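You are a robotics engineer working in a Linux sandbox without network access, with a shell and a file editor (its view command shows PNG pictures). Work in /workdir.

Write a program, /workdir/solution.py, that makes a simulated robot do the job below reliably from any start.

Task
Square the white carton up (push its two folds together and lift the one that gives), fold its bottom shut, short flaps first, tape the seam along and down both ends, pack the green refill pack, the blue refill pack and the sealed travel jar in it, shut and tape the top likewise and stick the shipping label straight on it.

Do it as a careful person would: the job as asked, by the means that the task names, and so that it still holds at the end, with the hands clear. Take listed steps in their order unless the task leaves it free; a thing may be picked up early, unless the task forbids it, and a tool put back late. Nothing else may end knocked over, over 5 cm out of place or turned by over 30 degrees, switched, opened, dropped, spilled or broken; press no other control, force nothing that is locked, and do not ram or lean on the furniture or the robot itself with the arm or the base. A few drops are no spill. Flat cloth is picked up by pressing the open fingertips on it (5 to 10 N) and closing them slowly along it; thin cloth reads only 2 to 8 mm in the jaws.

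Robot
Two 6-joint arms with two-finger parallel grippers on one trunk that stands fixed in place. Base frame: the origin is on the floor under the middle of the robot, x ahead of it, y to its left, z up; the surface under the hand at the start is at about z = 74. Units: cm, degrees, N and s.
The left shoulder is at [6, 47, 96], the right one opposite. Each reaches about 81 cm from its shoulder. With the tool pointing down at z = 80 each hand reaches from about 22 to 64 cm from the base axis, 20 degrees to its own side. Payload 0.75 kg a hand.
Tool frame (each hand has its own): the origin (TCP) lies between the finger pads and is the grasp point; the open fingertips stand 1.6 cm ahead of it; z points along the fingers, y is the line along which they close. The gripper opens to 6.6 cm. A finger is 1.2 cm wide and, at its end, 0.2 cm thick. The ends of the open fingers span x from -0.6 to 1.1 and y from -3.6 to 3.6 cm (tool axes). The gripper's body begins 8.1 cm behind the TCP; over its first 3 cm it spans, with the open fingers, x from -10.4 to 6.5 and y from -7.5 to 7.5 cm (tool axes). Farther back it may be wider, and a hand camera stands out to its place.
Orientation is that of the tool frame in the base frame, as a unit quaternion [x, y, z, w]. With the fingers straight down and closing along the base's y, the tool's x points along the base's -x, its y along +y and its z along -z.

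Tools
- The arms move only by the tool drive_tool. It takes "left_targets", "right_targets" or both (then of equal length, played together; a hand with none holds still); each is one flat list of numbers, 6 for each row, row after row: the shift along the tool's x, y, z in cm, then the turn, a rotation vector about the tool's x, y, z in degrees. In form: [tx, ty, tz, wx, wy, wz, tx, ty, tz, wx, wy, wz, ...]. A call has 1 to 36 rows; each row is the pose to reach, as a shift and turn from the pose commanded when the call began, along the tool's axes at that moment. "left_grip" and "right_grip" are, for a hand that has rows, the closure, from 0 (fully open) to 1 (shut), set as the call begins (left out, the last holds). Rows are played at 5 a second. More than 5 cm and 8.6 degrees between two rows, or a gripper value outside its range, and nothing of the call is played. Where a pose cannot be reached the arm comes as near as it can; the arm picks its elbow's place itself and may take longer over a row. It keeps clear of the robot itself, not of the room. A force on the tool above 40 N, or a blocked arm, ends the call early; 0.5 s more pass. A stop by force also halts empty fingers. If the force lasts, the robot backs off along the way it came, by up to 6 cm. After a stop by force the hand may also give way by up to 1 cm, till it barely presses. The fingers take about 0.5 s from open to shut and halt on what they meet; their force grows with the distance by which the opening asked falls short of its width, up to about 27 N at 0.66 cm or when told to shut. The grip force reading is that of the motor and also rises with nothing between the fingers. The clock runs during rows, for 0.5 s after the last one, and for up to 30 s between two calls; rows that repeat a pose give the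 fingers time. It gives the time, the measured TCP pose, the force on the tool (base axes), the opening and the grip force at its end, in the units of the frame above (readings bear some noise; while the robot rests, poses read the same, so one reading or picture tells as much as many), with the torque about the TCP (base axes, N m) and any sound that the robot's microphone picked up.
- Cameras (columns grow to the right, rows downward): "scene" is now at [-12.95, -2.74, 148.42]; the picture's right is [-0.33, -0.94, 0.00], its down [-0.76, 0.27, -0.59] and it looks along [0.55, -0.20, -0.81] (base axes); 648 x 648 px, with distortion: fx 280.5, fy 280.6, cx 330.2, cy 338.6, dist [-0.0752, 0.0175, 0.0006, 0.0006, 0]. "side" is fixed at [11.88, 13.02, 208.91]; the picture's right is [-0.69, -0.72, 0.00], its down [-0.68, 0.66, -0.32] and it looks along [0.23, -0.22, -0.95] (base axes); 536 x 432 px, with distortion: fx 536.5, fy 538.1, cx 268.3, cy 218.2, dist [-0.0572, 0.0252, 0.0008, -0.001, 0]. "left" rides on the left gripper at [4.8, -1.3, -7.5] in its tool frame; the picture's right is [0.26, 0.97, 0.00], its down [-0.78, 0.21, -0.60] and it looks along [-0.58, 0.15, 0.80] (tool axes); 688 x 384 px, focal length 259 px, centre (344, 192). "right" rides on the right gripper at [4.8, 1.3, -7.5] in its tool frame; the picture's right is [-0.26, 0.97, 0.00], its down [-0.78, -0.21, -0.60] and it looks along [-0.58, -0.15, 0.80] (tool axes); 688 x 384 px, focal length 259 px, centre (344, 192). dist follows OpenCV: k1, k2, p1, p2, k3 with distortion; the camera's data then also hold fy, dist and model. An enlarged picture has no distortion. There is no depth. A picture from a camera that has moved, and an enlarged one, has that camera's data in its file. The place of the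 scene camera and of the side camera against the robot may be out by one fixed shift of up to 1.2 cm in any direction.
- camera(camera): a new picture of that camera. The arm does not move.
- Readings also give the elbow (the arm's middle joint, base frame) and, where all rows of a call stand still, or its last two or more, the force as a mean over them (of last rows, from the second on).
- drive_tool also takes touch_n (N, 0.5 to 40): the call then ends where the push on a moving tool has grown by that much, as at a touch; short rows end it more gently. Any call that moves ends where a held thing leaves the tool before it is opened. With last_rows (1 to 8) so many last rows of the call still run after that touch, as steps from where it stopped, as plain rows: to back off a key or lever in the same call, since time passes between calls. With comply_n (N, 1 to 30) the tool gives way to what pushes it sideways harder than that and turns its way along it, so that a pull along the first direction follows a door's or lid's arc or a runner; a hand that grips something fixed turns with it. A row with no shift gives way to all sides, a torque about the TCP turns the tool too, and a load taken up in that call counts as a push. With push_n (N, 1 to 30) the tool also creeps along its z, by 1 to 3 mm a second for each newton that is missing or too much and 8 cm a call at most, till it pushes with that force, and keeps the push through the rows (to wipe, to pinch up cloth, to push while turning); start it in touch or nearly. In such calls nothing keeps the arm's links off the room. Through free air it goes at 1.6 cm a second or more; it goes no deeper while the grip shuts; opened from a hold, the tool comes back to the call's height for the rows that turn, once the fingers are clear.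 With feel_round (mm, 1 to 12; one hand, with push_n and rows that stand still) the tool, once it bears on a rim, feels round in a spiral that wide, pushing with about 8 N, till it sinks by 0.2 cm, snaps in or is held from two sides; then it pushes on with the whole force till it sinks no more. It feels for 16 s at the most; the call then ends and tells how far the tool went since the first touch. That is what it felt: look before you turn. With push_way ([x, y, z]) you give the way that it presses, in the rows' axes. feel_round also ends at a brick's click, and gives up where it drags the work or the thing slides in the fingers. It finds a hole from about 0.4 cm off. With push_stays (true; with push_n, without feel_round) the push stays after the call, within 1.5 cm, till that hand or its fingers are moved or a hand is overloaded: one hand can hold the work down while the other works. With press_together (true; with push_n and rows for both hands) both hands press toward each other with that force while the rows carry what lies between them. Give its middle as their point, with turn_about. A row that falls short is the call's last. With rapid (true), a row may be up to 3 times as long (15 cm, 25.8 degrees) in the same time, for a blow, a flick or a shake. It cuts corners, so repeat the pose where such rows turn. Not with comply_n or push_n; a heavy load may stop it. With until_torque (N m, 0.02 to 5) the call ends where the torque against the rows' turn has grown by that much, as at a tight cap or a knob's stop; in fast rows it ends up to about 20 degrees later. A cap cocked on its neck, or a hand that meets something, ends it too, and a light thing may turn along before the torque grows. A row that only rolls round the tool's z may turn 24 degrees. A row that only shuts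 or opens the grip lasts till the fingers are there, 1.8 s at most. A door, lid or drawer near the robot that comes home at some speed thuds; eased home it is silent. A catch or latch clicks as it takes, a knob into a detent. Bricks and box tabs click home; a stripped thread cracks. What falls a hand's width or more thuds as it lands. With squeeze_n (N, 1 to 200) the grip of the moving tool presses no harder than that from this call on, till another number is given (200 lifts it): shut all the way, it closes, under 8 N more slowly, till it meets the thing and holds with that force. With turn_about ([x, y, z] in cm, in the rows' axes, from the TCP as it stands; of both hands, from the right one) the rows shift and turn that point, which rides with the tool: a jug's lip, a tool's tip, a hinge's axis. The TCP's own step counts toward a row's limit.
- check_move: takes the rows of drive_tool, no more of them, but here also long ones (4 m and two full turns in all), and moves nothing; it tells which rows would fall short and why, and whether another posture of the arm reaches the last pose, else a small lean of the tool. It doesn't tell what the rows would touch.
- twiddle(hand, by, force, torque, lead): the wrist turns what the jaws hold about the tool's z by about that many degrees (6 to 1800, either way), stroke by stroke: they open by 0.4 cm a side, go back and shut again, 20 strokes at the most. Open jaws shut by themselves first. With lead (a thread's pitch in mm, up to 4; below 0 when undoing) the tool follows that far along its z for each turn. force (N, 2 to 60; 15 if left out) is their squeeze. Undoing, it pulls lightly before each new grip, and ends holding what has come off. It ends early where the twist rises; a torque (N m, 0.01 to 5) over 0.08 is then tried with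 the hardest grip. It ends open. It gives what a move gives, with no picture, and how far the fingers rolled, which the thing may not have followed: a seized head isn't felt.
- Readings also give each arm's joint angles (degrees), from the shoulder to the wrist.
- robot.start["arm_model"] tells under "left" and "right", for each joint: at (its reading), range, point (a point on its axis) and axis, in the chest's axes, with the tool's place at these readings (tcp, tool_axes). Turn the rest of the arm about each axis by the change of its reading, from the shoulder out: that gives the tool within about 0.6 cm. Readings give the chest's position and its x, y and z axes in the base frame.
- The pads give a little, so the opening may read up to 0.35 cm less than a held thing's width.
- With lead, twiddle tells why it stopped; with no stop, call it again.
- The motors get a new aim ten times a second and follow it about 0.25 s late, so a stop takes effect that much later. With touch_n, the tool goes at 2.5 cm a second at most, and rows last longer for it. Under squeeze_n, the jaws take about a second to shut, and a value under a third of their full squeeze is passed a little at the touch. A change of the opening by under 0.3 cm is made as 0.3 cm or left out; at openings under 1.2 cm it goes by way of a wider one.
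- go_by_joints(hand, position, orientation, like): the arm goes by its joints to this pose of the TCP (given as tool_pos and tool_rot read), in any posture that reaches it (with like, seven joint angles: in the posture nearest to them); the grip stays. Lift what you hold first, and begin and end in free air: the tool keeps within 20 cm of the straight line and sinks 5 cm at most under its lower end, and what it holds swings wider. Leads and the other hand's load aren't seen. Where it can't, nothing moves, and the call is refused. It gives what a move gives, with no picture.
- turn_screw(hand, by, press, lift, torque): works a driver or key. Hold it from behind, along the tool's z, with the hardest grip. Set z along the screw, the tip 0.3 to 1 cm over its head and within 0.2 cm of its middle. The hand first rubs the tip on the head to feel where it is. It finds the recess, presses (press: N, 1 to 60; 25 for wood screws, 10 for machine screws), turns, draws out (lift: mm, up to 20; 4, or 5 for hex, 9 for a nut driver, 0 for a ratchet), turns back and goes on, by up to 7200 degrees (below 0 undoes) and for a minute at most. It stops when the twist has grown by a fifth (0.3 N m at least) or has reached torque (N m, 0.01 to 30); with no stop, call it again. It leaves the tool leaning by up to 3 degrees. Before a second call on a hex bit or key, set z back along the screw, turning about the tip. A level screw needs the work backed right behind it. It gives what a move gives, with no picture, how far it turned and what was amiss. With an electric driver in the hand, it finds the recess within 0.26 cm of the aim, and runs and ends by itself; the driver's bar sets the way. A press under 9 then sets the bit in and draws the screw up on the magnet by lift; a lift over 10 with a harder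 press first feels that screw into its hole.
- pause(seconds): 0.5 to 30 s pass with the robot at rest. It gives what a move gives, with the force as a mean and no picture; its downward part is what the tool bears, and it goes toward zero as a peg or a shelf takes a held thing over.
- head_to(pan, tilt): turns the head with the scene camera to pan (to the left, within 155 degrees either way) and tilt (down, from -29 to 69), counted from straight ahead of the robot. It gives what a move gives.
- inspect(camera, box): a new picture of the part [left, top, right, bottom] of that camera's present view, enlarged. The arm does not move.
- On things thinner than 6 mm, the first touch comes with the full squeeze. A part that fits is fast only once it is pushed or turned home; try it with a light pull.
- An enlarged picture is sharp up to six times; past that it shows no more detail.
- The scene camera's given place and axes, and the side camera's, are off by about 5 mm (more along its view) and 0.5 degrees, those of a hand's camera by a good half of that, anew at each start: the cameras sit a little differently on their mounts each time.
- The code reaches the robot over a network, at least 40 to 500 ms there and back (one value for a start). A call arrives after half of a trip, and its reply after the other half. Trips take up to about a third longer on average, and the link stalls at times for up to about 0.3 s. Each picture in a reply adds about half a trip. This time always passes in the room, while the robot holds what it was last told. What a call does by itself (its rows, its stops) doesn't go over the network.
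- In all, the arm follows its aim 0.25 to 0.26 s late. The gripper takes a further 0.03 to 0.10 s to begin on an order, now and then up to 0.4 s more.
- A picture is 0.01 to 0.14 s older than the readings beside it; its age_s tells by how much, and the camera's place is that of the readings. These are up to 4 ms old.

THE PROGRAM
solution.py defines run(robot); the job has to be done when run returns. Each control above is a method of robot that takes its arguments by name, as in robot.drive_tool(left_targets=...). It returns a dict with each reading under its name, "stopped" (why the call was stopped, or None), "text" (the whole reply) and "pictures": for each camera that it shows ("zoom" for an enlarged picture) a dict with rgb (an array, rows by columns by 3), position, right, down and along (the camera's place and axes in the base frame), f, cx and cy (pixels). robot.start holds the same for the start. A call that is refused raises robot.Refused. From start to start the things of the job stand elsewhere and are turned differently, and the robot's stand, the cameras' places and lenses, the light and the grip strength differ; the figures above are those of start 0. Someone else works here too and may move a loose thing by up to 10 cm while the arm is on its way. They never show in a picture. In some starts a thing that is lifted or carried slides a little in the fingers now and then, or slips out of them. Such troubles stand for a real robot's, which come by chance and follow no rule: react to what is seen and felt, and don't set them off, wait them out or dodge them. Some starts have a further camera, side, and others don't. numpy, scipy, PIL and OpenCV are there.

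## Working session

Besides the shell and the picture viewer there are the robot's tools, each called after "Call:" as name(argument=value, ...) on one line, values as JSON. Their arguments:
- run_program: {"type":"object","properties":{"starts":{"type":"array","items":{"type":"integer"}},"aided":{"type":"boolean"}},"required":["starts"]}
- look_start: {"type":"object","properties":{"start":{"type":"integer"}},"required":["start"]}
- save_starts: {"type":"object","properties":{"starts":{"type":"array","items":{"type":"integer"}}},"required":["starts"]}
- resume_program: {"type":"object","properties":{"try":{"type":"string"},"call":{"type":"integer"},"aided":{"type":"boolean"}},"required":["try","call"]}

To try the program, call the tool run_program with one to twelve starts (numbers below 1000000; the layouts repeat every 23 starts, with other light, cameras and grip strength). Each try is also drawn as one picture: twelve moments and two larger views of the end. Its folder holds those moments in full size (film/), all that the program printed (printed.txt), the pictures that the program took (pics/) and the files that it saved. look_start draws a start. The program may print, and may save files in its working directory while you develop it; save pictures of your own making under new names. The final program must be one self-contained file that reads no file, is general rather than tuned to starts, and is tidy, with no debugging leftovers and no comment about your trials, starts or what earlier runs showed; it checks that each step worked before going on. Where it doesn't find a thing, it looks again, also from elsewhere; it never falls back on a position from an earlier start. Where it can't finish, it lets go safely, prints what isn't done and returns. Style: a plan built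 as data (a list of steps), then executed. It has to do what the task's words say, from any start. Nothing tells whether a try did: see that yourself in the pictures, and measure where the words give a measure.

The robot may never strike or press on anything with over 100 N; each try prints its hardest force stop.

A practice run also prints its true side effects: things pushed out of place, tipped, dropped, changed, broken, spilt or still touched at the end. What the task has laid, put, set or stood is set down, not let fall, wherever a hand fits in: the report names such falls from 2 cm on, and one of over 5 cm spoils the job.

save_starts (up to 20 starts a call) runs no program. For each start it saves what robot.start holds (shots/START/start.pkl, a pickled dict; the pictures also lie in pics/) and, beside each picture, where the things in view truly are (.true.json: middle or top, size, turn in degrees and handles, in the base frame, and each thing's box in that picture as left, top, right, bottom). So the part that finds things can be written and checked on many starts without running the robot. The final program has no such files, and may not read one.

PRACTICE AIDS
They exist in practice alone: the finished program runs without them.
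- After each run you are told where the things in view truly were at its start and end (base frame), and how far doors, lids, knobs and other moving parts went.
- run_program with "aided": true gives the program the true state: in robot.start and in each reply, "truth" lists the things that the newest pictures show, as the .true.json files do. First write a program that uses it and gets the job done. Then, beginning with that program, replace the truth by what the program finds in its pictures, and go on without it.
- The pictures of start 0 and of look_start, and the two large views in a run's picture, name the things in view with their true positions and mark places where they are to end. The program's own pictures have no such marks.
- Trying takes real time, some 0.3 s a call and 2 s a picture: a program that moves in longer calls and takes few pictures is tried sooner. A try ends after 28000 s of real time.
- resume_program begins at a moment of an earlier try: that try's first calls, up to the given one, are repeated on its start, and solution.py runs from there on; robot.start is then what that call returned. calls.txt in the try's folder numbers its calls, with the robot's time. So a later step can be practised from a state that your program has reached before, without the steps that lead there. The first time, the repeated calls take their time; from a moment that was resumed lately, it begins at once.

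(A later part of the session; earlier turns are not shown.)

```bash
cd /workdir && cat src/c_eye.py src/d_fit.py
```

```text
# ---------------------------------------------------------------- the scene camera

FINGER_END = np.array([*product((-0.17, 0.85), (0, 0.15), [1.6]), *product((-1.25, 1.4), (0.28, 1.5), [-1.4])])


class View:
    """One enlarged picture, with the camera's place corrected by `fix`."""

    def __init__(self, picture, fix):
        self.picture = picture
        self.rgb = np.asarray(picture['rgb'], np.float32)
        self.grey = self.rgb.mean(2)
        self.focal = vec(picture['f'], picture.get('fy', picture['f']))
        self.centre = vec(picture['cx'], picture['cy'])
        self.mend(fix)

    def mend(self, fix):
        given = np.column_stack([self.picture[axis] for axis in ('right', 'down', 'along')])
        self.axes = screw(0 * Z, fix[3:])[:3, :3] @ given
        self.eye = self.picture['position'] + fix[:3]

    def pixel(self, points):
        local = (np.asarray(points) - self.eye) @ self.axes
        return local[..., :2] / local[..., 2:] * self.focal + self.centre

    def scale(self, point):
        """Pixels to the cm at this point."""
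        return self.focal[0] / ((point - self.eye) @ self.axes[:, 2])

    def ground(self, pixels, z):
        """Where these pixels lie on the level plane at height z."""
        flat = (np.asarray(pixels) - self.centre) / self.focal
        rays = np.concatenate([flat, np.ones_like(flat[..., :1])], -1) @ self.axes.T
        return self.eye + rays * (z - self.eye[2]) / rays[..., 2:]

    def at(self, pixels, image=None):
        """The picture's values at these pixels; NaN outside it."""
        image = self.rgb if image is None else image
        flat = np.asarray(pixels, np.float32).reshape(-1, 2)
        grid = np.resize(flat, (len(flat) // 512 + 1, 512, 2))
        values = cv2.remap(image, grid, None, cv2.INTER_LINEAR, borderValue=(np.nan,) * 4)
        return values.reshape(-1, *image.shape[2:])[:len(flat)].reshape(np.shape(pixels)[:-1] + image.shape[2:])

    def hidden(self, points, balls):
        """Whether balls stand between the camera and each point."""
        rays, middles = np.asarray(points) - self.eye, balls[:, :3] - self.eye
        along = unit(rays) @ middles.T
        aside = (middles ** 2).sum(1) - along ** 2
        return ((aside < balls[:, 3] ** 2) & (along < norm(rays)[..., None] + balls[:, 3])).any(-1)


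class Eye:
    def __init__(self, robot):
        self.robot = robot
        self.fix = np.zeros(6)
        robot.head_to(pan=-10, tilt=50)
        self.whole = View(robot.camera(camera='scene')['pictures']['scene'], self.fix)

    def look(self, point, half):
        """An enlarged picture that spans `half` to each side of the point."""
        size = vec(*self.whole.grey.shape[::-1])
        radius = np.clip(half * self.whole.scale(point), size.min() / 12, size.min() / 2)
        middle = np.clip(self.whole.pixel(point), radius, size - radius)
        box = [int(v) for v in (*(middle - radius), *(middle + radius))]
        return View(self.robot.inspect(camera='scene', box=box)['pictures']['zoom'], self.fix)

    def look_from(self, arm):
        """A picture from the camera on this hand."""
        picture = self.robot.camera(camera=arm.name)['pictures'][arm.name]
        error = arm.pose @ inverse(arm.read)
        return View(picture, np.r_[carry(error, picture['position']) - picture['position'], turn_of(error)])

    def mend(self, fix):
        self.fix = fix
        self.whole.mend(fix)


def finger_end(pose, gap, side):
    return carry(pose, (FINGER_END + gap / 2 * Y) * vec(1, side, 1))


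def find_finger(view, end, radius):
    """The pixel of a fingertip, by the dark wedge of the finger's end; None where it isn't clear."""
    wedge = view.pixel(end)
    tip, root, scale = wedge[:4].mean(0), wedge[4:].mean(0), view.scale(end[0])
    half = int(3.6 * scale)
    inside = np.zeros((2 * half + 1,) * 2, np.uint8)
    cv2.fillConvexPoly(inside, cv2.convexHull(np.int32((wedge - tip + half) * 16)), 1, shift=4)
    depth = cv2.distanceTransform(inside, cv2.DIST_L2, 5) - cv2.distanceTransform(1 - inside, cv2.DIST_L2, 5)
    grid = np.dstack(np.meshgrid(*[np.arange(-half, half + 1)] * 2))
    band = (np.abs(depth) < 0.3 * scale) & (grid @ (root - tip) < 0.7 * norm(root - tip) ** 2)
    dark, light = band & (depth > 0), band & (depth < 0)
    kernel = np.float32(light / light.sum() - dark / dark.sum())
    bright = np.percentile(view.grey, 85)
    match = cv2.filter2D(np.clip((view.grey / bright - 0.4) / 0.2, 0, 1), -1, kernel)
    rows, columns = np.indices(match.shape)
    match[np.hypot(columns - tip[0], rows - tip[1]) > radius * scale] = 0
    top = np.maximum(match - match.max() + 0.03, 0)
    if match.max() < 0.7:
        return None
    return vec((top * columns).sum(), (top * rows).sum()) / top.sum()


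class Calibration:
    """Finds the camera's true place and the joints' zero errors from sightings of the fingertips."""

    DOUBT = np.r_[[0.9] * 3, [0.4] * 3, np.tile([0.7, 0.35, 0.35, 2.5, 2, 3.5, 0.25, 0.25, 0.2], 2)]

    def __init__(self, driver, eye):
        self.driver, self.eye = driver, eye
        self.errors = np.zeros(24)
        self.sightings, self.touches = [], []

    @staticmethod
    def zero(errors, arm):
        return errors[6:15] if arm.side > 0 else errors[15:]

    def tips(self, errors, view, arm, reads, gap):
        view.mend(errors[:6])
        ends = [finger_end(np.eye(4), gap, side)[:4].mean(0) for side in (-1, 1)]
        return view.pixel(carry(arm.true(reads, self.zero(errors, arm)), ends))

    def misses(self, errors):
        return np.array([(self.tips(errors, view, arm, read, gap)[k] - pixel) / view.scale(spot(read))
                         for view, arm, read, gap, k, pixel in self.sightings])

    def solve(self):
        def residuals(errors):
            miss = self.misses(errors).ravel() / 0.07
            heights = [carry(arm.true(read, self.zero(errors, arm)), TIP)[2] - TABLE for arm, read in self.touches]
            return np.r_[miss / (1 + (miss / 2.5) ** 2) ** 0.25, np.array(heights) / 0.08, errors / self.DOUBT]
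        self.errors = least_squares(residuals, self.errors, diff_step=1e-4, x_scale=self.DOUBT).x
        self.eye.mend(self.errors[:6])
        for arm in self.driver.arms:
            arm.zero = self.zero(self.errors, arm)

    def poses(self, arm, backdrop, count):
        """Poses that show both fingertips before a light ground and tell the most."""
        rng, poses = np.random.default_rng(1), []
        light = cv2.erode(cv2.medianBlur(backdrop.grey, 5), np.ones((13, 13)))
        for _ in range(1500):
            tip = rng.uniform((22, -15, 86), (52, 35, 106)) if arm.side > 0 else rng.uniform((22, -55, 86), (52, 5, 108))
            pose = shift(tip) @ spin(Z, rng.uniform(-130, 40) * arm.side) @ spin(Y, rng.uniform(100, 200))
            poses.append(pose @ spin(Z, rng.uniform(0, 360)) @ shift(-TIP))
        poses = np.array(poses)
        poses = poses[(arm.ease(poses) > 2) & (self.driver.room(arm, poses, gap=OPEN) > 2.5)]
        good = []
        for pose, balls in zip(poses, arm.balls(poses, OPEN)):
            tips = carry(pose, [(0, -3.3, 0.8), (0, 3.3, 0.8)])
            sight = np.abs(unit(tips[0] - backdrop.eye) @ pose[:3, :3])
            good.append(sight[2] < 0.65 and sight[1] < 0.75
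                        and not backdrop.hidden(tips, balls[6:] + vec(0, 0, 0, 2)).any()
                        and (backdrop.at(backdrop.pixel(tips), light) > 0.55 * np.percentile(light, 85)).all())
        poses = poses[np.array(good)]
        base = self.tips(0 * self.DOUBT, backdrop, arm, poses, OPEN)
        slopes = np.stack([self.tips(0.1 * step, backdrop, arm, poses, OPEN) - base
                           for step in np.diag(self.DOUBT)], -1).reshape(len(poses), 4, -1)
        slopes = slopes / (0.1 * 0.07 * backdrop.scale(spot(poses))[:, None, None])
        known, chosen = np.eye(24), []
        for _ in range(count):
            gains = np.linalg.slogdet(np.eye(4) + slopes @ np.linalg.inv(known) @ slopes.transpose(0, 2, 1))[1]
            gains[chosen] = -1
            chosen.append(gains.argmax())
            known += slopes[chosen[-1]].T @ slopes[chosen[-1]]
        return sorted(poses[chosen], key=lambda pose: arm.joints(pose)[5])

    def sight(self, arm):
        view = self.eye.look(spot(arm.pose), 13)
        for k, side in enumerate((-1, 1)):
            pixel = find_finger(view, finger_end(arm.pose, arm.gap, side), 2.5)
            if pixel is not None:
                self.sightings.append((view, arm, arm.read, arm.gap, k, pixel))


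# ---------------------------------------------------------------- fitting models to a picture
# A model is an array of probes (x, y, z, tangent x, y, z, kind, weight). Each says what should show at
# its place: an edge along the tangent, or a colour.

EDGE, BUSY, GREEN, BLUE, YELLOW, TAN, DARK, LIGHT, MASKED = 0, *range(8, 16)
BLURS = (1.0, 0.35, 0.11)


def probes(points, kind, weight=1.0, tangents=0.0):
    rows = np.zeros(np.shape(points)[:-1] + (8,))
    rows[..., :3], rows[..., 3:6], rows[..., 6], rows[..., 7] = points, tangents, kind, weight
    return rows


def stroke(a, b, count, weight=1.0):
    a, b = np.asarray(a, float)[..., None, :], np.asarray(b, float)[..., None, :]
    return probes(a + (b - a) * ((np.arange(count) + 0.5) / count)[:, None], EDGE, weight, unit(b - a))


def outline(points, weight=1.0):
    points = np.asarray(points, float)
    return np.concatenate([stroke(a, b, 1 + int(norm(b - a) / 0.8), weight)
                           for a, b in zip(points, np.roll(points, -1, 0))])


def ring(x, y, z, radius, kind, weight=1.0, arc=(0, 360)):
    angles = np.linspace(*arc, 4 + int(radius * abs(arc[1] - arc[0]) / 50), endpoint=False)
    spokes = np.stack([cos(angles), sin(angles), 0 * angles], -1)
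    return probes(vec(x, y, z) + radius * spokes, kind, weight, np.cross(Z, spokes))


def patch(xs, ys, z, kind, weight=1.0):
    return probes(np.array(list(product(xs, ys, [z])), float), kind, weight)


def rectangle(x, y, z):
    return [(x, y, z), (-x, y, z), (-x, -y, z), (x, -y, z)]


def posed(poses, model):
    """The model's probes at each of these poses."""
    moved = carry(poses, model[..., :3])
    return np.concatenate([moved, model[..., 3:6] @ np.swapaxes(poses[..., :3, :3], -1, -2),
                           np.broadcast_to(model[..., 6:], moved.shape[:-1] + (2,))], -1)


def levels(params, z):
    """Level poses at height z from rows that begin with x, y and yaw."""
    poses = spin(Z, params[..., 2])
    poses[..., :2, 3], poses[..., 2, 3] = params[..., :2], z
    return poses


class Features:
    """Maps of a picture's edges and colours, without the arms, at three degrees of blur."""

    def __init__(self, view, point, balls, white):
        self.view, scale = view, view.scale(point)
        rgb = cv2.GaussianBlur(view.rgb, (0, 0), 1.0)
        hue, colour, value = cv2.split(cv2.cvtColor(np.float32(rgb / white), cv2.COLOR_RGB2HSV))
        arms = np.zeros(value.shape, np.uint8)
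        for ball in balls[(balls[:, :3] - view.eye) @ view.axes[:, 2] > balls[:, 3] + 1]:
            cv2.circle(arms, np.int32(view.pixel(ball[:3])).tolist(), int((ball[3] + 1.2) * view.scale(ball[:3])), 1, -1)
        arms = cv2.dilate(arms & (value < 0.55) & (colour < 0.35), np.ones((7, 7), np.uint8))

        def tinted(low, high, least):
            return (hue > low) & (hue < high) & (colour > least) & (value > 0.15)

        edges = self.edges(rgb) * (1 - arms)
        colours = np.float32([tinted(80, 165, 0.3), tinted(190, 240, 0.33), tinted(38, 62, 0.45), tinted(8, 38, 0.38),
                              value < 0.6, (value > 0.85) & (colour < 0.2)]) * (1 - arms)
        self.maps = []
        for blur in BLURS:
            sigma = max(blur * scale, 1.0)
            maps = [self.blurred(edge, sigma) * sigma * 2.5 for edge in (*edges, edges.max(0))]
            maps += [self.blurred(layer, sigma * 0.6) for layer in (*colours, np.float32(arms))]
            maps = np.uint8(np.clip(maps, 0, 1) * 255)
            maps[:, [0, -1]] = maps[:, :, [0, -1]] = 0
            maps[MASKED, [0, -1]] = maps[MASKED, :, [0, -1]] = 255
            self.maps.append(maps)

    @staticmethod
    def blurred(image, sigma):
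        if sigma < 3:
            return cv2.GaussianBlur(image, (0, 0), sigma)
        small = cv2.resize(image, None, fx=1 / 3, fy=1 / 3, interpolation=cv2.INTER_AREA)
        return cv2.resize(cv2.GaussianBlur(small, (0, 0), sigma / 3), image.shape[::-1])

    @staticmethod
    def edges(rgb):
        """Thin edges, sorted into eight directions."""
        mix = np.float32([[0.33, 0.34, 0.33], [0.25, 0, -0.25], [-0.15, 0.3, -0.15]])
        logs = np.log(rgb + 25) @ mix.T
        across, down = cv2.Sobel(logs, -1, 1, 0) / 8, cv2.Sobel(logs, -1, 0, 1) / 8
        strongest = np.hypot(across, down).argmax(2)[..., None]
        across, down = (np.take_along_axis(slope, strongest, 2)[..., 0] for slope in (across, down))
        strength = np.hypot(across, down) + 1e-9
        rows, columns = np.indices(strength.shape, np.float32)
        crest = np.all([strength >= cv2.remap(strength, columns + k * across / strength, rows + k * down / strength,
                                              cv2.INTER_LINEAR) for k in (-1, 1)], 0)
        weight = crest * np.clip((strength / np.median(strength) - 2) / 3, 0, 1)
        angle = atan(across, -down)
        return np.float32([weight * np.maximum(cos(2 * (angle - 22.5 * k)), 0) ** 3 for k in range(8)])

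    def values(self, model, blur=2, kind=None):
        pixels = self.view.pixel(model[..., :3])
        if kind is None:
            way = self.view.pixel(model[..., :3] + 0.2 * model[..., 3:6]) - pixels
            kind = np.where(model[..., 6] == EDGE, np.rint(atan(way[..., 1], way[..., 0]) / 22.5) % 8, model[..., 6])
        maps = self.maps[blur]
        pixels = np.clip(np.rint(pixels), 0, vec(*maps.shape[:0:-1]) - 1).astype(int)
        return maps[np.asarray(kind, int), pixels[..., 1], pixels[..., 0]] / 255

    def score(self, model, blur):
        return (self.values(model, blur) * model[..., 7]).sum(-1)

    def quality(self, model):
        """The share of the model that the picture bears out, of all that the arms leave in view."""
        weight = np.maximum(model[:, 7], 0)
        return self.score(model, 2) / max(weight @ (1 - self.values(model, 2, MASKED)), 0.4 * weight.sum())

    def fit(self, model, start, spread, steps):
        """The parameters, within start +- spread, at which model(parameters) fits best.

        `steps` are the changes that move the model by about 1 cm; the first three are searched together.
        """
        rng = np.random.default_rng(0)
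        start, spread, steps = (np.asarray(v, float) for v in (start, spread, steps))

        def ranked(cloud, blur):
            cloud = np.clip(cloud, start - spread, start + spread)
            scores = np.concatenate([self.score(model(part), blur) for part in np.array_split(cloud, 1 + len(cloud) // 800)])
            return cloud[np.argsort(-scores)]

        def refined(best, stages):
            for blur, width in stages:
                if width > 0.3:
                    for k in range(3, len(start)):
                        scan = np.linspace(-1, 1, 3 + int(8 * spread[k] / steps[k])) * spread[k] + start[k] - best[k]
                        best = ranked(best + np.outer(scan, np.eye(len(start))[k]), blur)[0]
                jumps = rng.normal(size=(120, len(start))) * (rng.random((120, len(start))) < max(0.5, 2.5 / len(start)))
                best = ranked(best + jumps * steps * width * (np.arange(120) > 0)[:, None], blur)[0]
            return best

        count = int(np.clip(np.prod(1 + 1.5 * spread[:3] / steps[:3]), 100, 30000))
        cloud = start + spread * rng.uniform(-1, 1, (count, len(start))) * (np.arange(len(start)) < 3)
        cloud, seeds = ranked(cloud, 0), [start]
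        while len(seeds) < 7 and len(cloud):
            seeds.append(cloud[0])
            cloud = cloud[norm((cloud - cloud[0]) / steps) > 2.5]
        rough = [refined(seed, ((0, 0.6), (1, 0.5), (1, 0.25), (2, 0.15))) for seed in seeds]
        return refined(ranked(np.array(rough), 2)[0], ((1, 0.31), (2, 0.15), (2, 0.08), (2, 0.05)))
```

```bash
cd /workdir && cat src/d_model.py src/e_sight.py; cat dev/aid.py dev/s1.py dv.sh dev/dry.py dry.sh tmp/t2.py dev/see.py dev/draw.py
```

```text
# ---------------------------------------------------------------- the things

END, SIDE = 11.175, 7.675          # from the carton's middle to the middle of its end and side walls
WALL, FLAP, CARD = 6.05, 7.6, 0.35  # half the walls' height, the flaps' length, the card's thickness
ON_FLAPS, ON_BOTTOM = TABLE + 2 * WALL + FLAP, TABLE + 2 * WALL + CARD / 2
GOODS = {'green pack': vec(5.75, 2.6, 2), 'blue pack': vec(5.75, 2.6, 2), 'jar': vec(2.8, 2.8, 5.1)}
FEEDER, LABEL = vec(6, 6, 3.7), vec(5.7, 3.8, 0)

# The gun's axes: x runs from the handle to the nose, y toward the roll; the origin is in the roller.
GUN_GRIP, GUN_HEIGHT = vec(-22.7, 3.8, 0), 2.9
GUN_BALLS = np.array([(x, 3.8, 0, 2) for x in (-28.5, -25, -21.5, -18)] + [(0, 0, z, 1.4) for z in (-1.6, 1.6)]
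                     + [(-10.55 + 2.8 * cos(a), 6.2 + 2.8 * sin(a), 0, 3.1) for a in range(0, 360, 60)] + [(-4, 2, 0, 3)])


def tube_balls(shears):
    """Balls along the rims of the lying carton, from the middle of the wall that it lies on."""
    return np.array([(x + up * 2 * SIDE * cos(shear), y, 0.5 + up * 2 * SIDE * sin(shear), 0.3)
                     for shear, x, y, up in product(shears, np.linspace(-END, END, 5), (-13.6, -7, 0, 7, 13.6),
                                                    (0, 0.33, 0.67, 1))])


def box_balls(half, middle=(0, 0, 0)):
    """Small balls all over a box."""
    grid = product(*[np.linspace(-h, h, 2 + int(h / 2.5)) for h in half])
    return np.array([(*(np.array(point) + middle), 0.3) for point in grid])


def placed(pose, balls):
    points = carry(pose, balls[:, :3])
    return np.concatenate([points, np.broadcast_to(balls[:, 3:], points.shape[:-1] + (1,))], -1)


def pack_model(colour):
    return np.concatenate([outline(rectangle(*GOODS['green pack'])),
                           patch((-5.4, -4, -2.3), (-2.2, -1.2, 1.2, 2.2), 2, colour, 2),
                           patch((-1.4, 0.5, 3, 5.4), (-2.3, 0, 2.3), 2, LIGHT)])


GOODS_MODELS = {
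    'green pack': pack_model(GREEN), 'blue pack': pack_model(BLUE),
    'jar': np.concatenate([ring(0, 0, 5.1, 0.4, YELLOW, 2), ring(0, 0, 5.1, 1.05, YELLOW, 2), ring(0, 0, 5.1, 1.3, EDGE),
                           ring(0, 0, 5.1, 1.8, TAN), ring(0, 0, 5.1, 2.85, EDGE, 0.5)])}
LABEL_MODEL = np.concatenate([outline(rectangle(*LABEL)), patch(np.linspace(-5.3, 5.3, 8), (-3.5, 3.5), 0, LIGHT, 1.5),
                              patch(np.linspace(-3, 6.4, 8), (-4.5, 4.5), 0, DARK, 1.5),
                              patch([6.4], (-3, -1, 1, 3), 0, DARK, 1.5)])
LYING_GUN_MODEL = np.concatenate([
    ring(-10.55, 6.2, 2.5, 5.4, EDGE), ring(-10.55, 6.2, 2.5, 3.7, EDGE), ring(-10.55, 6.2, 2.5, 4.6, TAN),
    ring(-10.55, 6.2, 2.5, 2.6, BLUE), ring(0, 0, 2.7, 1.2, EDGE, 2), ring(0, 0, 2.7, 0.7, DARK, 2),
    patch(np.linspace(-29, -17.5, 10), (3.2, 4.4), 1.5, BLUE, 1.5),
    patch(np.linspace(-29, -19, 8), (1.8, 7.2), 1.5, BLUE, -1)])


def carton_panels(shear, upper, lower):
    """The corner and the two sides of each wall and flap, about the carton's middle.

    `upper` and `lower` are the angles of the left, right, near and far flap at each end.
    """
    along = 11 * X + np.zeros(np.shape(shear) + (3,))
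    across = 7.5 * np.stack([cos(shear), sin(shear), 0 * shear], -1)
    panels = []
    for k, (middle, half) in enumerate(((-along, across), (along, -across), (-across, -along), (across, along))):
        out = np.cross(Z, unit(half))
        middle, reach = middle + out * CARD / 2, WALL - 0.4 * (k < 2)
        panels.append((middle - half - reach * Z, 2 * half, 2 * reach * Z + 0 * half))
        half = half - 0.3 * unit(half)
        for up, angles in ((Z, upper), (-Z, lower)):
            angle = np.asarray(angles)[..., k, None]
            panels.append((middle - half + reach * up, 2 * half, FLAP * (up * cos(angle) - out * sin(angle))))
    return np.moveaxis(np.array(panels), (0, 1), (-3, -2))


def carton_layout():
    """The carton's probes: on which panel each lies, where, along which of its sides, its kind and weight."""
    rows = []
    for panel in range(12):
        count, wall = (7 if panel < 6 else 10), panel % 3 == 0
        for s in (np.arange(count) + 0.5) / count:
            rows += [] if wall else [(panel, s, 0, 1, EDGE, 0.6), (panel, s, 1, 1, EDGE, 1.2)]
        for t in (np.arange(7 if wall else 4) + 0.5) / (7 if wall else 4):
            rows += [(panel, s, t, 2, EDGE, 1) for s in ((0,) if wall else (0, 1))]
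        rows += [(panel, s, t, 1, BUSY, -0.7) for s in (0.2, 0.4, 0.6, 0.8) for t in (0.33, 0.67)]
    return np.array(rows)


CARTON_LAYOUT = carton_layout()


def carton_model(panels, layout=CARTON_LAYOUT):
    own = panels[..., layout[:, 0].astype(int), :, :]
    points = own[..., 0, :] + layout[:, 1:2] * own[..., 1, :] + layout[:, 2:3] * own[..., 2, :]
    return probes(points, layout[:, 4], layout[:, 5], unit(np.where(layout[:, 3:4] == 1, own[..., 1, :], own[..., 2, :])))


def in_view(points, eye, panels):
    """Whether no panel stands between the eye and each point."""
    rays = unit(eye - points)[:, None, :, None] + np.zeros((len(panels), 1, 1))
    sides = np.broadcast_to(np.swapaxes(panels[:, 1:], 1, 2), rays.shape[:-1] + (2,))
    offsets = (points[:, None] - panels[:, 0])[..., None]
    s, t, distance = np.moveaxis(np.linalg.solve(np.concatenate([sides, -rays], -1), offsets)[..., 0], -1, 0)
    return ~((np.abs(s - 0.5) < 0.52) & (np.abs(t - 0.5) < 0.52) & (distance > 0.45)).any(1)


# ---------------------------------------------------------------- seeing the things

class Sight:
    """Knows where the things are. Each see_ method looks anew and tells whether the thing has moved."""

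    def __init__(self, robot):
        self.driver, self.eye = Driver(robot), Eye(robot)
        self.calibration = Calibration(self.driver, self.eye)
        self.goods, self.shear = {}, 2

    def features(self, point, half=None, hand=None):
        """Of the scene camera's picture about a point, or of the picture from a hand."""
        balls = np.concatenate([arm.balls(arm.pose, loaded=False) for arm in self.driver.arms])
        if hand is None:
            return Features(self.eye.look(point, half), point, balls, self.white)
        view = self.eye.look_from(hand)
        grey = (view.grey > 0.45 * np.percentile(view.grey, 95)) & (np.ptp(view.rgb, axis=2) < 0.25 * view.grey)
        return Features(view, point, balls, np.percentile(view.rgb[grey], 35, axis=0))

    @staticmethod
    def locate(features, model, pose, spread):
        """Fit a rigid model that lies level, near this pose."""
        z, size = pose[2, 3], norm(model[:, :2]).mean()
        found = features.fit(lambda params: posed(levels(params, z), model),
                             (*spot(pose)[:2], heading(pose)), spread, (1, 1, 50 / size))
        return levels(found, z), features.quality(posed(levels(found, z), model))

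    def find(self, name, model, pose, spreads, least):
        """Look for a thing ever more widely about this pose, and then closely where it seems to be."""
        size = norm(model[:, :2]).max()
        for spread in spreads:
            found, quality = self.locate(self.features(spot(pose), max(spread[:2]) + size), model, pose, spread)
            if max(spread[:2]) > 15:
                found, quality = self.locate(self.features(spot(found), 4 + size), model, found, (3, 3, min(15, spread[2])))
            if quality > least:
                return found
        raise Trouble(f'the {name} is not to be seen')

    def see_table(self):
        """The table's colour, which stands for white, and its front edge."""
        view = self.eye.look(vec(40, -10, TABLE), 50)
        xs = np.arange(16, 38, 0.2)
        grid = np.dstack(np.broadcast_arrays(xs, np.arange(-60, 38.0)[:, None], TABLE))
        rgb = view.at(view.pixel(grid))
        self.white = np.nanmedian(rgb[:, xs > 32], (0, 1))
        profile = np.nanmedian(rgb.mean(2), axis=0)
        self.edge = xs[2 + np.argmax(profile[4:] - profile[:-4])]

    def see_all(self):
        self.see_table()
        blocks, middle = self.driver.blocks, self.edge + 18
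        for name, half in GOODS.items():
            self.goods.setdefault(name, level(middle, 10, TABLE + half[2], 0))
            self.see_item(name, (24, 32))
        self.set_label(self.find('label', LABEL_MODEL, level(middle + 10, 8, TABLE + 7.5, 0), [(20, 22, 45)], 0.6))
        self.gun = level(middle + 15, -62, TABLE + GUN_HEIGHT, 0)
        self.see_gun((24, 24, 45))
        self.flat = level(middle, -18, TABLE, -80)
        self.see_lying((18, 18, 32))
        far = carry(self.flat, [(-END, 14, 0), (26, 14, 0)])
        front = max(min(far[:, 0].max() + 1, 62), self.edge + 38)
        blocks['leaflet'] = (shift(front + 15, far[:, 1].mean(), 87), vec(15, 26, 14))
        blocks.pop('unseen', None)

    def set_label(self, label):
        self.label = label
        self.driver.blocks.update(feeder=(label @ shift(2.6, 0, -3.8), FEEDER), label=(label, LABEL - 0.7))

    def set_item(self, name, pose):
        self.goods[name] = pose
        self.driver.blocks[name] = (pose, GOODS[name])

    def see_item(self, name, reach=(12, 12)):
        old, turn = self.goods[name], 0 if name == 'jar' else 180
        new = self.find(name, GOODS_MODELS[name], old, [(*reach, turn), (35, 40, turn)], 0.55)
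        self.set_item(name, new @ spin(Z, 180 * round(wrap(heading(old) - heading(new)) / 180)))
        return strides(old, self.goods[name], 0.5, 6) > 1

    def see_item_from(self, arm, name):
        """Tells whether the item lies under the hand."""
        old = self.goods[name]
        new, self.quality = self.locate(self.features(spot(old), hand=arm), GOODS_MODELS[name], old,
                                        (2, 2, 0 if name == 'jar' else 15))
        if self.quality > 0.42:
            self.set_item(name, new)
        return self.quality > 0.42

    def set_gun(self, gun):
        self.gun = gun
        self.driver.blocks['gun'] = (gun @ shift(-14, 5, 0), vec(15.5, 6.7, GUN_HEIGHT))

    def see_gun(self, spread=(12, 12, 40)):
        self.set_gun(self.find('tape gun', LYING_GUN_MODEL, self.gun, [spread, (30, 30, 60)], 0.5))

    def see_gun_from(self, arm):
        """Tells whether the gun lies under the hand."""
        new, self.quality = self.locate(self.features(carry(self.gun, (-14, 5, 0)), hand=arm), LYING_GUN_MODEL,
                                        self.gun, (2.5, 2.5, 6))
        if self.quality > 0.42:
            self.set_gun(new)
        return self.quality > 0.42

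    def fit_carton(self, features, shape, start, spread, steps):
        """Fit the carton; shape(parameters) gives its pose and its panels."""
        for _ in range(2):
            pose, panels = shape(np.asarray(start, float))
            shown = in_view(carton_model(panels)[:, :3], carry(inverse(pose), features.view.eye), panels)

            def model(params, layout=CARTON_LAYOUT[shown]):
                poses, panels = shape(params)
                return posed(poses, carton_model(panels, layout))

            start = features.fit(model, start, spread, steps)
            spread = np.minimum(spread, np.asarray(steps) * 1.5)
        return start, features.quality(model(start))

    def set_lying(self, flat, shear):
        self.flat, self.shear = flat, shear
        lean, height = SIDE * cos(shear), SIDE * sin(shear) + CARD / 2
        self.driver.blocks['carton'] = (flat @ shift(lean, 0, height), vec(END + abs(lean) + 0.2, WALL + FLAP, height))

    @staticmethod
    def lying_shape(params):
        shear = params[..., 3]
        middle = spin(X, 90 + 0 * shear)
        middle[..., 0, 3], middle[..., 2, 3] = 7.5 * cos(shear), CARD + 7.5 * sin(shear)
        return levels(params, TABLE) @ middle, carton_panels(shear, np.zeros(4), np.zeros(4))

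    def see_lying(self, spread=(11, 11, 25), give=0):
        """`give` is by how much the walls' angle may have changed."""
        old = self.flat
        features = self.features(carry(old, (7.5 * cos(self.shear), 0, 7.5 * sin(self.shear))), 18 + max(spread[:2]))
        found, self.quality = self.fit_carton(features, self.lying_shape, (*spot(old)[:2], heading(old), self.shear),
                                              (*spread, give), (1, 1, 4, 4))
        if self.quality < 0.25:
            raise Trouble('the carton is not to be seen')
        self.set_lying(levels(found, TABLE), found[3])
        return strides(old, self.flat, 1, 4) > 1

    def set_standing(self, top):
        self.top = top
        height = FLAP * max(cos(self.flaps).max(), 0.05)
        self.driver.blocks['carton'] = (top @ shift(0, 0, height - 14), vec(END + 0.5, SIDE + 0.5, 14))

    def standing_shape(self, params):
        lower = np.full(4, 0 if self.top[2, 3] > ON_BOTTOM + 1 else 90)
        return levels(params, self.top[2, 3] - WALL), carton_panels(params[..., 3], params[..., 4:], lower)

    def see_standing(self, spread=(11, 11, 25), give=(30, 30, 30, 30)):
        """`give` is by how much the angles of the left, right, near and far flap may have changed."""
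        old = self.top
        features = self.features(carry(old, -3 * Z), 19 + max(spread[:2]))
        found, self.quality = self.fit_carton(
            features, self.standing_shape, (*spot(old)[:2], heading(old), self.shear, *self.flaps),
            (*spread, 12 * (self.shear != 90), *give), (1, 1, 4, 6, 8, 8, 8, 8))
        if self.quality < 0.25:
            raise Trouble('the carton is not to be seen')
        self.shear, self.flaps = found[3], found[4:]
        self.set_standing(levels(found, old[2, 3]))
        return strides(old, self.top, 1, 4) > 1
import pickle,base64,time,json,io,zlib
from PIL import Image
np.set_printoptions(precision=1,suppress=True,linewidth=170)
class Count:
    def __init__(s,r,n=0): s._r=r; s.n=n; s.start=r.start; s.Refused=r.Refused; s.T={}; s.time=r.start['time']; s.note(r.start)
    def note(s,r):
        s.time=r.get('time',s.time); s.fresh=r.get('truth') or []
        for t in s.fresh: s.T[t['name'].replace('white carton ','')]=dict(t,time=s.time)
    def __getattr__(s,k):
        f=getattr(s._r,k)
        def g(**kw):
            s.n+=1; r=f(**kw); s.note(r)
            ex=[l for l in r.get('text','').split('\n') if 'heard' in l or 'reach' in l]
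            if (r.get('stopped') and 'as was asked' not in r['stopped']) or ex: print('   [%d %s]'%(s.n,k),(r.get('stopped') or '').replace('the force on the tool passed its limit','F').replace('stopped in ','')[:70],[e[:110] for e in ex])
            if 0: print('   push',[(h[0],r[h+'_contact_force']) for h in('left','right') if h+'_targets' in kw],[l[:200] for l in r['text'].split('\n') if 'push' in l])
            return r
        return g
def P(T): return '(%.1f %.1f %.1f y%.0f)'%(*spot(T),heading(T))
def rep(j,tag,*arms):
    for a in arms or j.driver.arms: print('  ',tag,a.name[0],'tip',carry(a.pose,TIP),'err',spot(a.pose)-spot(a.aim),'F',a.force,'w',a.gap,'ease %.1f'%a.ease(a.pose))
def truth(j):
< truncated lines 284-293 >
...arry(j.flat,(6,0,5))
    v=j.eye.look(point,half); j.k=getattr(j,'k',0)+1; n='v%03d_%s'%(j.k,name); Image.fromarray(np.asarray(v.picture['rgb'])).save(n+'.png')
    meta=dict(pic={k:x for k,x in v.picture.items() if k!='rgb'},fix=j.eye.fix,truth=j.driver.robot.fresh,arms=[(a.name,a.pose,a.gap,a.load) for a in j.driver.arms],state={k:x for k,x in j.__dict__.items() if k in('flat','top','shear','gun','goods','edge','hold')},blocks=j.driver.blocks)
    pickle.dump(meta,open(n+'.pkl','wb')); return v
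def angles(T): return ' '.join('%s=%d'%(''.join(x[0] for x in n.split()),t['now']) for n,t in sorted(T.items()) if 'now' in t)
def tube(T):
    """centre, u along front wall, v toward top flaps, shear"""
    g=lambda n:np.array(T[n]['centre']) if n in T else None
    w=[n for n in('left wall','right wall','back wall') if n in T]
    th=T[w[0]]['now'] if w[0]!='back wall' else 180-T[w[0]]['now']; v=-unit(T[w[0]]['axis'])
    n=[n for n in T if n.endswith('flap') and n.startswith(('front','back'))][0]
    u=unit(T[n]['axis'])*(1 if n.startswith('front')==('top' in n) else -1); e=u*cos(th)+np.cross(u,v)*sin(th)
    M=[c+d for c,d in((g('white carton'),e*7.5+np.cross(u,v)*.175),(g('back wall'),-e*7.5-np.cross(u,v)*.175)) if c is not None]
    if not M: M=[c+d for c,d in((g('left wall'),u*END),(g('right wall'),-u*END)) if c is not None]
    return np.mean(M,0),u,v,th
def true_gun(j,T):
    t=T['blue tape gun']; H=np.array(t['handles'][0]); d=unit(np.array(t['centre'])-H)
    y0=j.right.pose[:3,1] if len(j.right.load) or t['tilt']>3 else np.cross(Z,d); y0=unit(y0-d*(d@y0)); best=None
    for y1 in(y0,-y0):
      for ph in np.arange(-15,15.1,0.25):
        y=spin(d,ph)[:3,:3]@y1; a=d*cos(10.5)-y*sin(10.5); bb=y*cos(10.5)+d*sin(10.5); n=np.cross(a,bb)
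        e=wrap(atan(a[1],a[0])-t['yaw'])**2*(a[0]**2+a[1]**2)+(np.degrees(np.arccos(np.clip(n[2],-1,1)))-t['tilt'])**2+0.003*ph*ph+(50 if bb[1]<0 else 0)
        if best is None or e<best[0]: best=(e,a,bb,n)
    e,a,bb,n=best; return frame(H+a*23.15-bb*3.8,n,bb)
def tcar(j):
    T=truth(j)
    try:
        M,u,v,th=tube(T); return M,u,v,th,T
    except Exception: return None,None,None,None,T
LOG=[]
_play=Driver.play
def play(d,paths,*a,**k):
    r=_play(d,paths,*a,**k)
    for arm in paths:
        if not arm.adrift: LOG.append((arm.name,arm.sent,arm.read,arm.force,np.array(d.reply[arm.name+'_ft_torque']),len(arm.load)))
    if getattr(d,'loud',0): print('     [%d]'%d.robot.n,*['%s tip %s err %s F %s w %.1f'%(a.name[0],carry(inverse(d.ref())@a.pose,TIP),(spot(a.pose)-spot(a.aim))@d.ref()[:3,:3],a.force@d.ref()[:3,:3],a.gap) for a in paths],'' if r else 'STOP')
    return r
Driver.play=play
def loud(j,on=1): j.driver.loud=on; Driver.ref=lambda d:j.top if hasattr(j,'top') else j.flat
class Aided(Job):
    def see_item_from(j,arm,name):
        old=j.goods[name]; r=Job.see_item_from(j,arm,name); print('   v%d hand'%j.keep('hand'),name,P(old),'->',P(j.goods[name]),'q %.2f'%j.quality); return r
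    def features(j,*a,**k):
        f=Job.features(j,*a,**k); j.lastview=f.view; return f
    def keep(j,name,T=None):
        v=j.lastview; j.k=getattr(j,'k',0)+1; n='v%03d_%s'%(j.k,name); Image.fromarray(np.asarray(v.picture['rgb'])).save(n+'.png')
        meta=dict(pic={k:x for k,x in v.picture.items() if k!='rgb'},fix=j.eye.fix,truth=T,arms=[(a.name,a.pose,a.gap,a.load) for a in j.driver.arms],state={k:x for k,x in j.__dict__.items() if isinstance(x,(np.ndarray,float,int,dict))},blocks=j.driver.blocks)
        pickle.dump(meta,open(n+'.pkl','wb')); return j.k
    def see_all(j):
        Job.see_all(j); print('edge %.1f'%j.edge,'gun',P(j.gun),'label',P(j.label),[P(g) for g in j.goods.values()])
    def see_item(j,name,*a):
        old=j.goods[name]; m=Job.see_item(j,name,*a)
        if m and not a: print('   moved',name,P(old),P(j.goods[name]))
        return m
    def see_lying(j,*a):
        try: return Job.see_lying(j,*a)
        finally:
            M,u,v,th,T=tcar(j); k=j.keep('lying',T); s=''
            if M is not None: C=M-u*7.5*cos(th); s='true (%.1f %.1f y%.0f) z %.1f sh %.0f'%(C[0],C[1],atan(u[1],u[0]),M[2],th)
            print('   v%d lying'%k,P(j.flat),'sh %.0f q %.2f'%(j.shear,j.quality),s)
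    def see_standing(j,*a,**kw):
        try: return Job.see_standing(j,*a,**kw)
        finally:
            M,u,v,th,T=tcar(j); k=j.keep('top',T); s=''
            if M is not None:
                up=v*np.sign(v[2]); u=u*np.sign(u@j.top[:3,0]); O=M+up*WALL; e='bottom' if v[2]<0 else 'top'
                s='true (%.1f %.1f y%.0f) z %.1f tilt %.0f sh %.0f '%(O[0],O[1],atan(u[1],u[0]),O[2],np.degrees(np.arccos(min(1,up[2]))),th)+angles({n:t for n,t in T.items() if e in n})
            print('   v%d top'%k,P(j.top),'sh %.0f'%j.shear,j.flaps.round(),'q %.2f'%j.quality,s)
def gunrep(j,T,G=None):
    if 'blue tape gun' not in T: return None,'gun unseen'
    G=true_gun(j,T); h=inverse(G)@j.right.pose; g=inverse(j.top)@G
    return G,'grip %s pitch %.0f off %.1f %.1f | roller %s lean %.0f tilt %.1f yaw %.1f'%(spot(h),atan(h[2,2],h[0,2]),np.degrees(np.arcsin(h[0,1])),np.degrees(np.arcsin(h[2,1])),spot(g),atan(-g[0,0],-g[2,0]),np.degrees(np.arcsin(g[2,2])),np.degrees(np.arcsin(g[0,2])))
def shot(j,name,half=22):
    T=truth(j); G,s=gunrep(j,T); j.lastview=j.eye.look(carry(G,(-9,4,0)) if G is not None else spot(j.top),half); j.truegun=G if G is not None else np.eye(4); print('   v%d'%j.keep(name,T),name,s)
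Aided.shot=shot
def _sgf(j,arm):
    old=j.gun; r=Job.see_gun_from(j,arm); k=j.keep('hand'); T=truth(j); print('   v%d hand gun'%k,P(old),'->',P(j.gun),'q %.2f'%j.quality,'true',P(true_gun(j,T)) if 'blue tape gun' in T else ''); return r
Aided.see_gun_from=_sgf
def mark(j,i):
    r=j.driver.robot; keep=j.calibration.sightings,j.eye.whole; j.driver.robot=j.eye.robot=None; j.calibration.sightings=[]
    w=j.eye.whole=View(dict(j.eye.whole.picture,rgb=np.zeros((648,648,3),np.uint8)),j.eye.fix); reply=j.driver.reply; j.driver.reply={k:x for k,x in reply.items() if k not in('pictures','truth')}
    own=lambda o:{k:x for k,x in o.__dict__.items() if k not in('driver','eye','calibration','left','right','arms','whole','robot','sightings','touches') and not isinstance(x,(View,Arm))}
    st=dict(n=r.n,i=i,job=own(j),driver=own(j.driver),left=own(j.left),right=own(j.right),eye=own(j.eye),pic={k:x for k,x in w.picture.items() if k!='rgb'})
    pickle.dump(st,open('mark_%s.pkl'%i,'wb')); j.driver.robot=j.eye.robot=r; j.calibration.sightings,j.eye.whole=keep; j.driver.reply=reply
def begin(robot,cls):
    if 'RESUME' not in globals(): return cls(Count(robot)),0
    st=pickle.loads(base64.b64decode(RESUME)); r=Count(robot,st['n']); j=cls.__new__(cls); j.__dict__.update(st['job'])
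    d=j.driver=Driver.__new__(Driver); d.__dict__.update(st['driver']); d.robot=r; d.left,d.right=d.arms=j.left,j.right=Arm('left'),Arm('right'); j.left.__dict__.update(st['left']); j.right.__dict__.update(st['right'])
    e=j.eye=Eye.__new__(Eye); e.__dict__.update(st['eye']); e.robot=r; e.whole=View(dict(st['pic'],rgb=np.zeros((648,648,3),np.uint8)),e.fix); j.calibration=Calibration(d,e)
    if 'sag' not in st['left']: j.left.sag=j.right.sag=vec(0,.55,.35,0,0,0)
    return j,st['i']
def run(robot):
    j,i0=begin(robot,Aided); loud(j,0)
    for i,(name,*args) in list(enumerate(STEPS))[i0:]:
        t0=time.process_time(); loud(j,name in globals().get('LOUD',()))
        try: (getattr(j,name) if hasattr(j,name) else lambda *a:globals()[name](j,*a))(*args)
        except Trouble as e: print('TROUBLE',name,e); rep(j,'at'); snap(j,'trouble',half=30); return
        pickle.dump(LOG,open('log.pkl','wb')); mark(j,i+1); print('#%d %s done: call %d t=%.0f cpu %.0f margin %.1f'%(i+1,name,j.driver.robot.n,j.driver.robot.time,time.process_time()-t0,getattr(j,'margin',0)))
STEPS=[('survey',),('clear_goods',),('drag_flat',),('square_up',),('stand_up',),('fold_short_flaps',),('fold_long_flaps',),('take_gun',),('show',)]
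LOUD=['take_gun']
def show(j):
    d,a=j.driver,j.right; j.set_hold(inverse(a.pose)@j.truegun)
    for key in ((16,4,35),(6,5,35),(-16,2,20),(-15,-5,10)):
        d.travel(a,j.top@gun_at(*key)@inverse(j.hold),upright=True,step=3,turn=5); d.line(a,a.aim,rest=3); j.shot('at')
#!/bin/bash
# dv.sh steps.py [run mark]
cat src/[a-f]*.py dev/aid.py "$1" > solution.py; python3 -m py_compile solution.py || exit
[ -n "$2" ] && ./res.sh $2 $3
exit 0
import glob,pickle,sys,time,traceback
src=''.join(open(f).read() for f in sorted(glob.glob('/workdir/src/[a-f]*.py'))); exec(compile(src,'/workdir/tmp/all.py','exec')); open('/workdir/tmp/all.py','w').write(src)
exec(open('/workdir/dev/draw.py').read())
np.set_printoptions(precision=1,suppress=True,linewidth=170)
def P(T): return '(%.1f %.1f %.1f y%.0f)'%(*spot(T),heading(T))
class Stub:
    def __init__(s,poses):
        s.p=dict(poses); s.w={'left':6.6,'right':6.6}; s.t=0; s.hold={'left':0,'right':0}; s.start=s.reply(); s.n=0
    def reply(s):
        r=dict(stopped=None,text='',time=s.t)
        for h,p in s.p.items():
            r[h+'_tool_pos']=spot(p); r[h+'_tool_rot']=Rotation.from_matrix(p[:3,:3]).as_quat(); r[h+'_width']=s.w[h]; r[h+'_contact_force']=[0,0,0]; r[h+'_joint angles']=[0]*7
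        return r
    def drive_tool(s,**k):
        s.n+=1
        for h in s.p:
            if h+'_targets' in k:
                rows=np.reshape(k[h+'_targets'],(-1,6)); T=[np.eye(4)]+[screw(r[:3],r[3:]) for r in rows]
                assert len(rows)<=36
                assert max(strides(a,b,5,8.6) for a,b in zip(T,T[1:]))<=1,'row too long'
                s.p[h]=s.p[h]@T[-1]; n=len(rows)
            if h+'_grip' in k: s.w[h]=max(6.6*(1-k[h+'_grip']),s.hold[h])
        s.t+=n*.2+.7; return s.reply()
    def go_by_joints(s,**k): return s.reply()
    def pause(s,**k): return s.reply()
def load(run,mark,cls):
    st=pickle.load(open(glob.glob('/workdir/runs/%s*/mark_%s.pkl'%(run,mark))[0],'rb')); j=cls.__new__(cls); j.__dict__.update(st['job'])
    d=j.driver=Driver.__new__(Driver); d.__dict__.update(st['driver']); d.left,d.right=d.arms=j.left,j.right=Arm('left'),Arm('right'); j.left.__dict__.update(st['left']); j.right.__dict__.update(st['right'])
    d.robot=Stub({a.name:a.sent for a in d.arms}); d.note(d.robot.start)
    e=j.eye=Eye.__new__(Eye); e.__dict__.update(st['eye']); e.whole=View(dict(st['pic'],rgb=np.zeros((648,648,3),np.uint8)),e.fix)
    return j
class Dry(Job):
    def see_item(j,*a): return False
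    def see_item_from(j,*a): return True
    def see_gun(j,*a): return False
    def see_gun_from(j,*a): return True
    def shot(j,*a): pass
    def grip_gun(j):
        j.driver.robot.hold['right']=2.2; Job.grip_gun(j)
    def see_lying(j,spread=None,give=0):
        j.set_lying(j.flat,j.shear); return False
    def see_standing(j,*a,**k): j.set_standing(j.top); return False
    def take(j,arm,name,grasp):
        j.driver.robot.hold[arm.name]=2*GOODS[name][1]-.15
        try: return Job.take(j,arm,name,grasp)
        finally: j.driver.robot.hold[arm.name]=0
    def stand_up(j):
        j.driver.robot.hold['right']=.3; Job.stand_up(j); j.driver.robot.hold['right']=0
sys.path.insert(0,'/workdir/dev'); import lay
def fresh(s,cls):
    T=lay.truth(s); st=pickle.load(open('/workdir/shots/%d/start.pkl'%s,'rb')); j=cls.__new__(cls)
    d=j.driver=Driver(Stub({'left':frame((22,52,108),-Z,Y),'right':frame((22,-70,108),-Z,Y)})); j.left,j.right=d.arms; j.goods={}; j.shear=2
    for a in d.arms: a.adrift=False
    e=j.eye=Eye.__new__(Eye); e.fix=np.zeros(6); e.whole=View(st['pictures']['scene'],e.fix); e.look=lambda *a:e.whole; Sight.see_table(j)
    for n,t in zip(('green pack','blue pack'),[t for n,t in T.items() if n.startswith('refill')]): j.set_item(n,level(*t['centre'],t['yaw']))
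    j.set_item('jar',level(*T['sealed travel jar']['centre'],0)); t=T['shipping label']; j.set_label(level(*t['centre'],wrap(t['yaw']+90,180)))
    if 'white carton' not in T: t=T['white carton back wall'] if 'white carton back wall' in T else None; y=T['white carton inside']['yaw']; T['white carton']=dict(centre=vec(*T['white carton inside']['top'])+5.5*vec(cos(y+90),sin(y+90),0),yaw=y)
    t=T['white carton']; j.set_lying(level(*t['centre'][:2],74,t['yaw']),2)
    if 'blue tape gun' in T: t=T['blue tape gun']; j.gun=level(*t['handles'][0][:2],74+GUN_HEIGHT,t['yaw'])@shift(23.15,-3.8,0)
    else: j.gun=level(64,-64,76.9,0)
    d.blocks['gun']=(j.gun@shift(-14,5,0),vec(15.5,6.7,GUN_HEIGHT))
    far=carry(j.flat,[(-END,14,0),(26,14,0)]); d.blocks['leaflet']=(shift(max(min(far[:,0].max()+1,62),j.edge+38)+15,far[:,1].mean(),87),vec(15,26,14))
    return j
def dryrun(starts,steps,cls=Dry):
    for s in starts:
        j=fresh(s,cls); out='%2d e%.0f'%(s,j.edge); t0=time.time()
        for name,*a in steps:
            j.margin=None
            try: getattr(j,name)(*a)
            except Trouble as e: out+=' !!%s: %s'%(name,e); break
            if j.margin is not None: out+=' %s %s m%.1f'%(name[:5],P(j.top if hasattr(j,'top') else j.flat).replace(' 74.0','').replace(' 93.7','').replace(' 86.3',''),j.margin)
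        print(out,'t%.0f cpu%.0f'%(j.driver.robot.t,time.time()-t0),flush=True)
#!/bin/bash
export OMP_NUM_THREADS=1 OPENBLAS_NUM_THREADS=1; python3 ${1:-tmp/t.py} 0 > tmp/o0 2>&1 & python3 ${1:-tmp/t.py} 1 > tmp/o1 2>&1; wait
if grep -q Traceback tmp/o0 tmp/o1; then grep -A30 Traceback tmp/o0 tmp/o1 -h | grep -v '\^\^' | tail -12 | cut -c1-200; fi; cat tmp/o0 tmp/o1 | grep '^ \?[0-9]' | sort -n | cut -c1-${2:-200}
exec(open('/workdir/dev/dry.py').read())
def why(j,arm,ways,skip=()):
    ways=np.array(ways); d=j.driver
    for w in ways.reshape(-1,*ways.shape[-3:]):
        b=arm.balls(w,OPEN); g={n:box_gap(x,b).min() for n,x in [('plat',PLATFORM),('mast',MAST),*d.blocks.items()] if n not in skip}; g['table']=(b[...,6:,2]-b[...,6:,3]).min()-74; n=min(g,key=g.get)
        print('  ease',arm.ease(w),'q5',arm.joints(w)[:,4].round(),'q6',arm.joints(w)[:,5].round(),'r',norm(arm.wrist(w)).round(),n,'%.1f'%g[n])
exec(open('/workdir/dev/dry.py').read())
from PIL import Image
def view(run,k):
    f=glob.glob('/workdir/runs/%s*/v%03d*.pkl'%(run,k))[0]; m=pickle.load(open(f,'rb')); v=View(dict(m['pic'],rgb=np.array(Image.open(f[:-3]+'png'))),m['fix']); v.meta=m; v.state=m['state']
    v.balls=[]
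    for n,p,g,l in m['arms']: a=Arm(n); a.gap=g; a.load=l; v.balls.append(a.balls(p))
    v.balls=np.concatenate(v.balls); return v
def draw(view,model,im=None,k=1):
    im=np.array(view.picture['rgb']) if im is None else im
    for p,m in zip(view.pixel(model[:,:3]),model):
        if m[6]==EDGE: cv2.circle(im,np.int32(p*k*8).tolist(),10,(255,0,0),-1,shift=3)
        elif m[7]>0: cv2.circle(im,np.int32(p*k*8).tolist(),8,(0,255,255),-1,shift=3)
    return im
def sheet(ims,cols,size,out='/workdir/tmp/m.png'):
    ims=[cv2.resize(i,(size,size*i.shape[0]//i.shape[1]),interpolation=cv2.INTER_AREA) for i in ims]; ims+=[ims[0]*0]*(-len(ims)%cols)
    cv2.imwrite(out,np.vstack([np.hstack(ims[i:i+cols]) for i in range(0,len(ims),cols)])[...,::-1])
```

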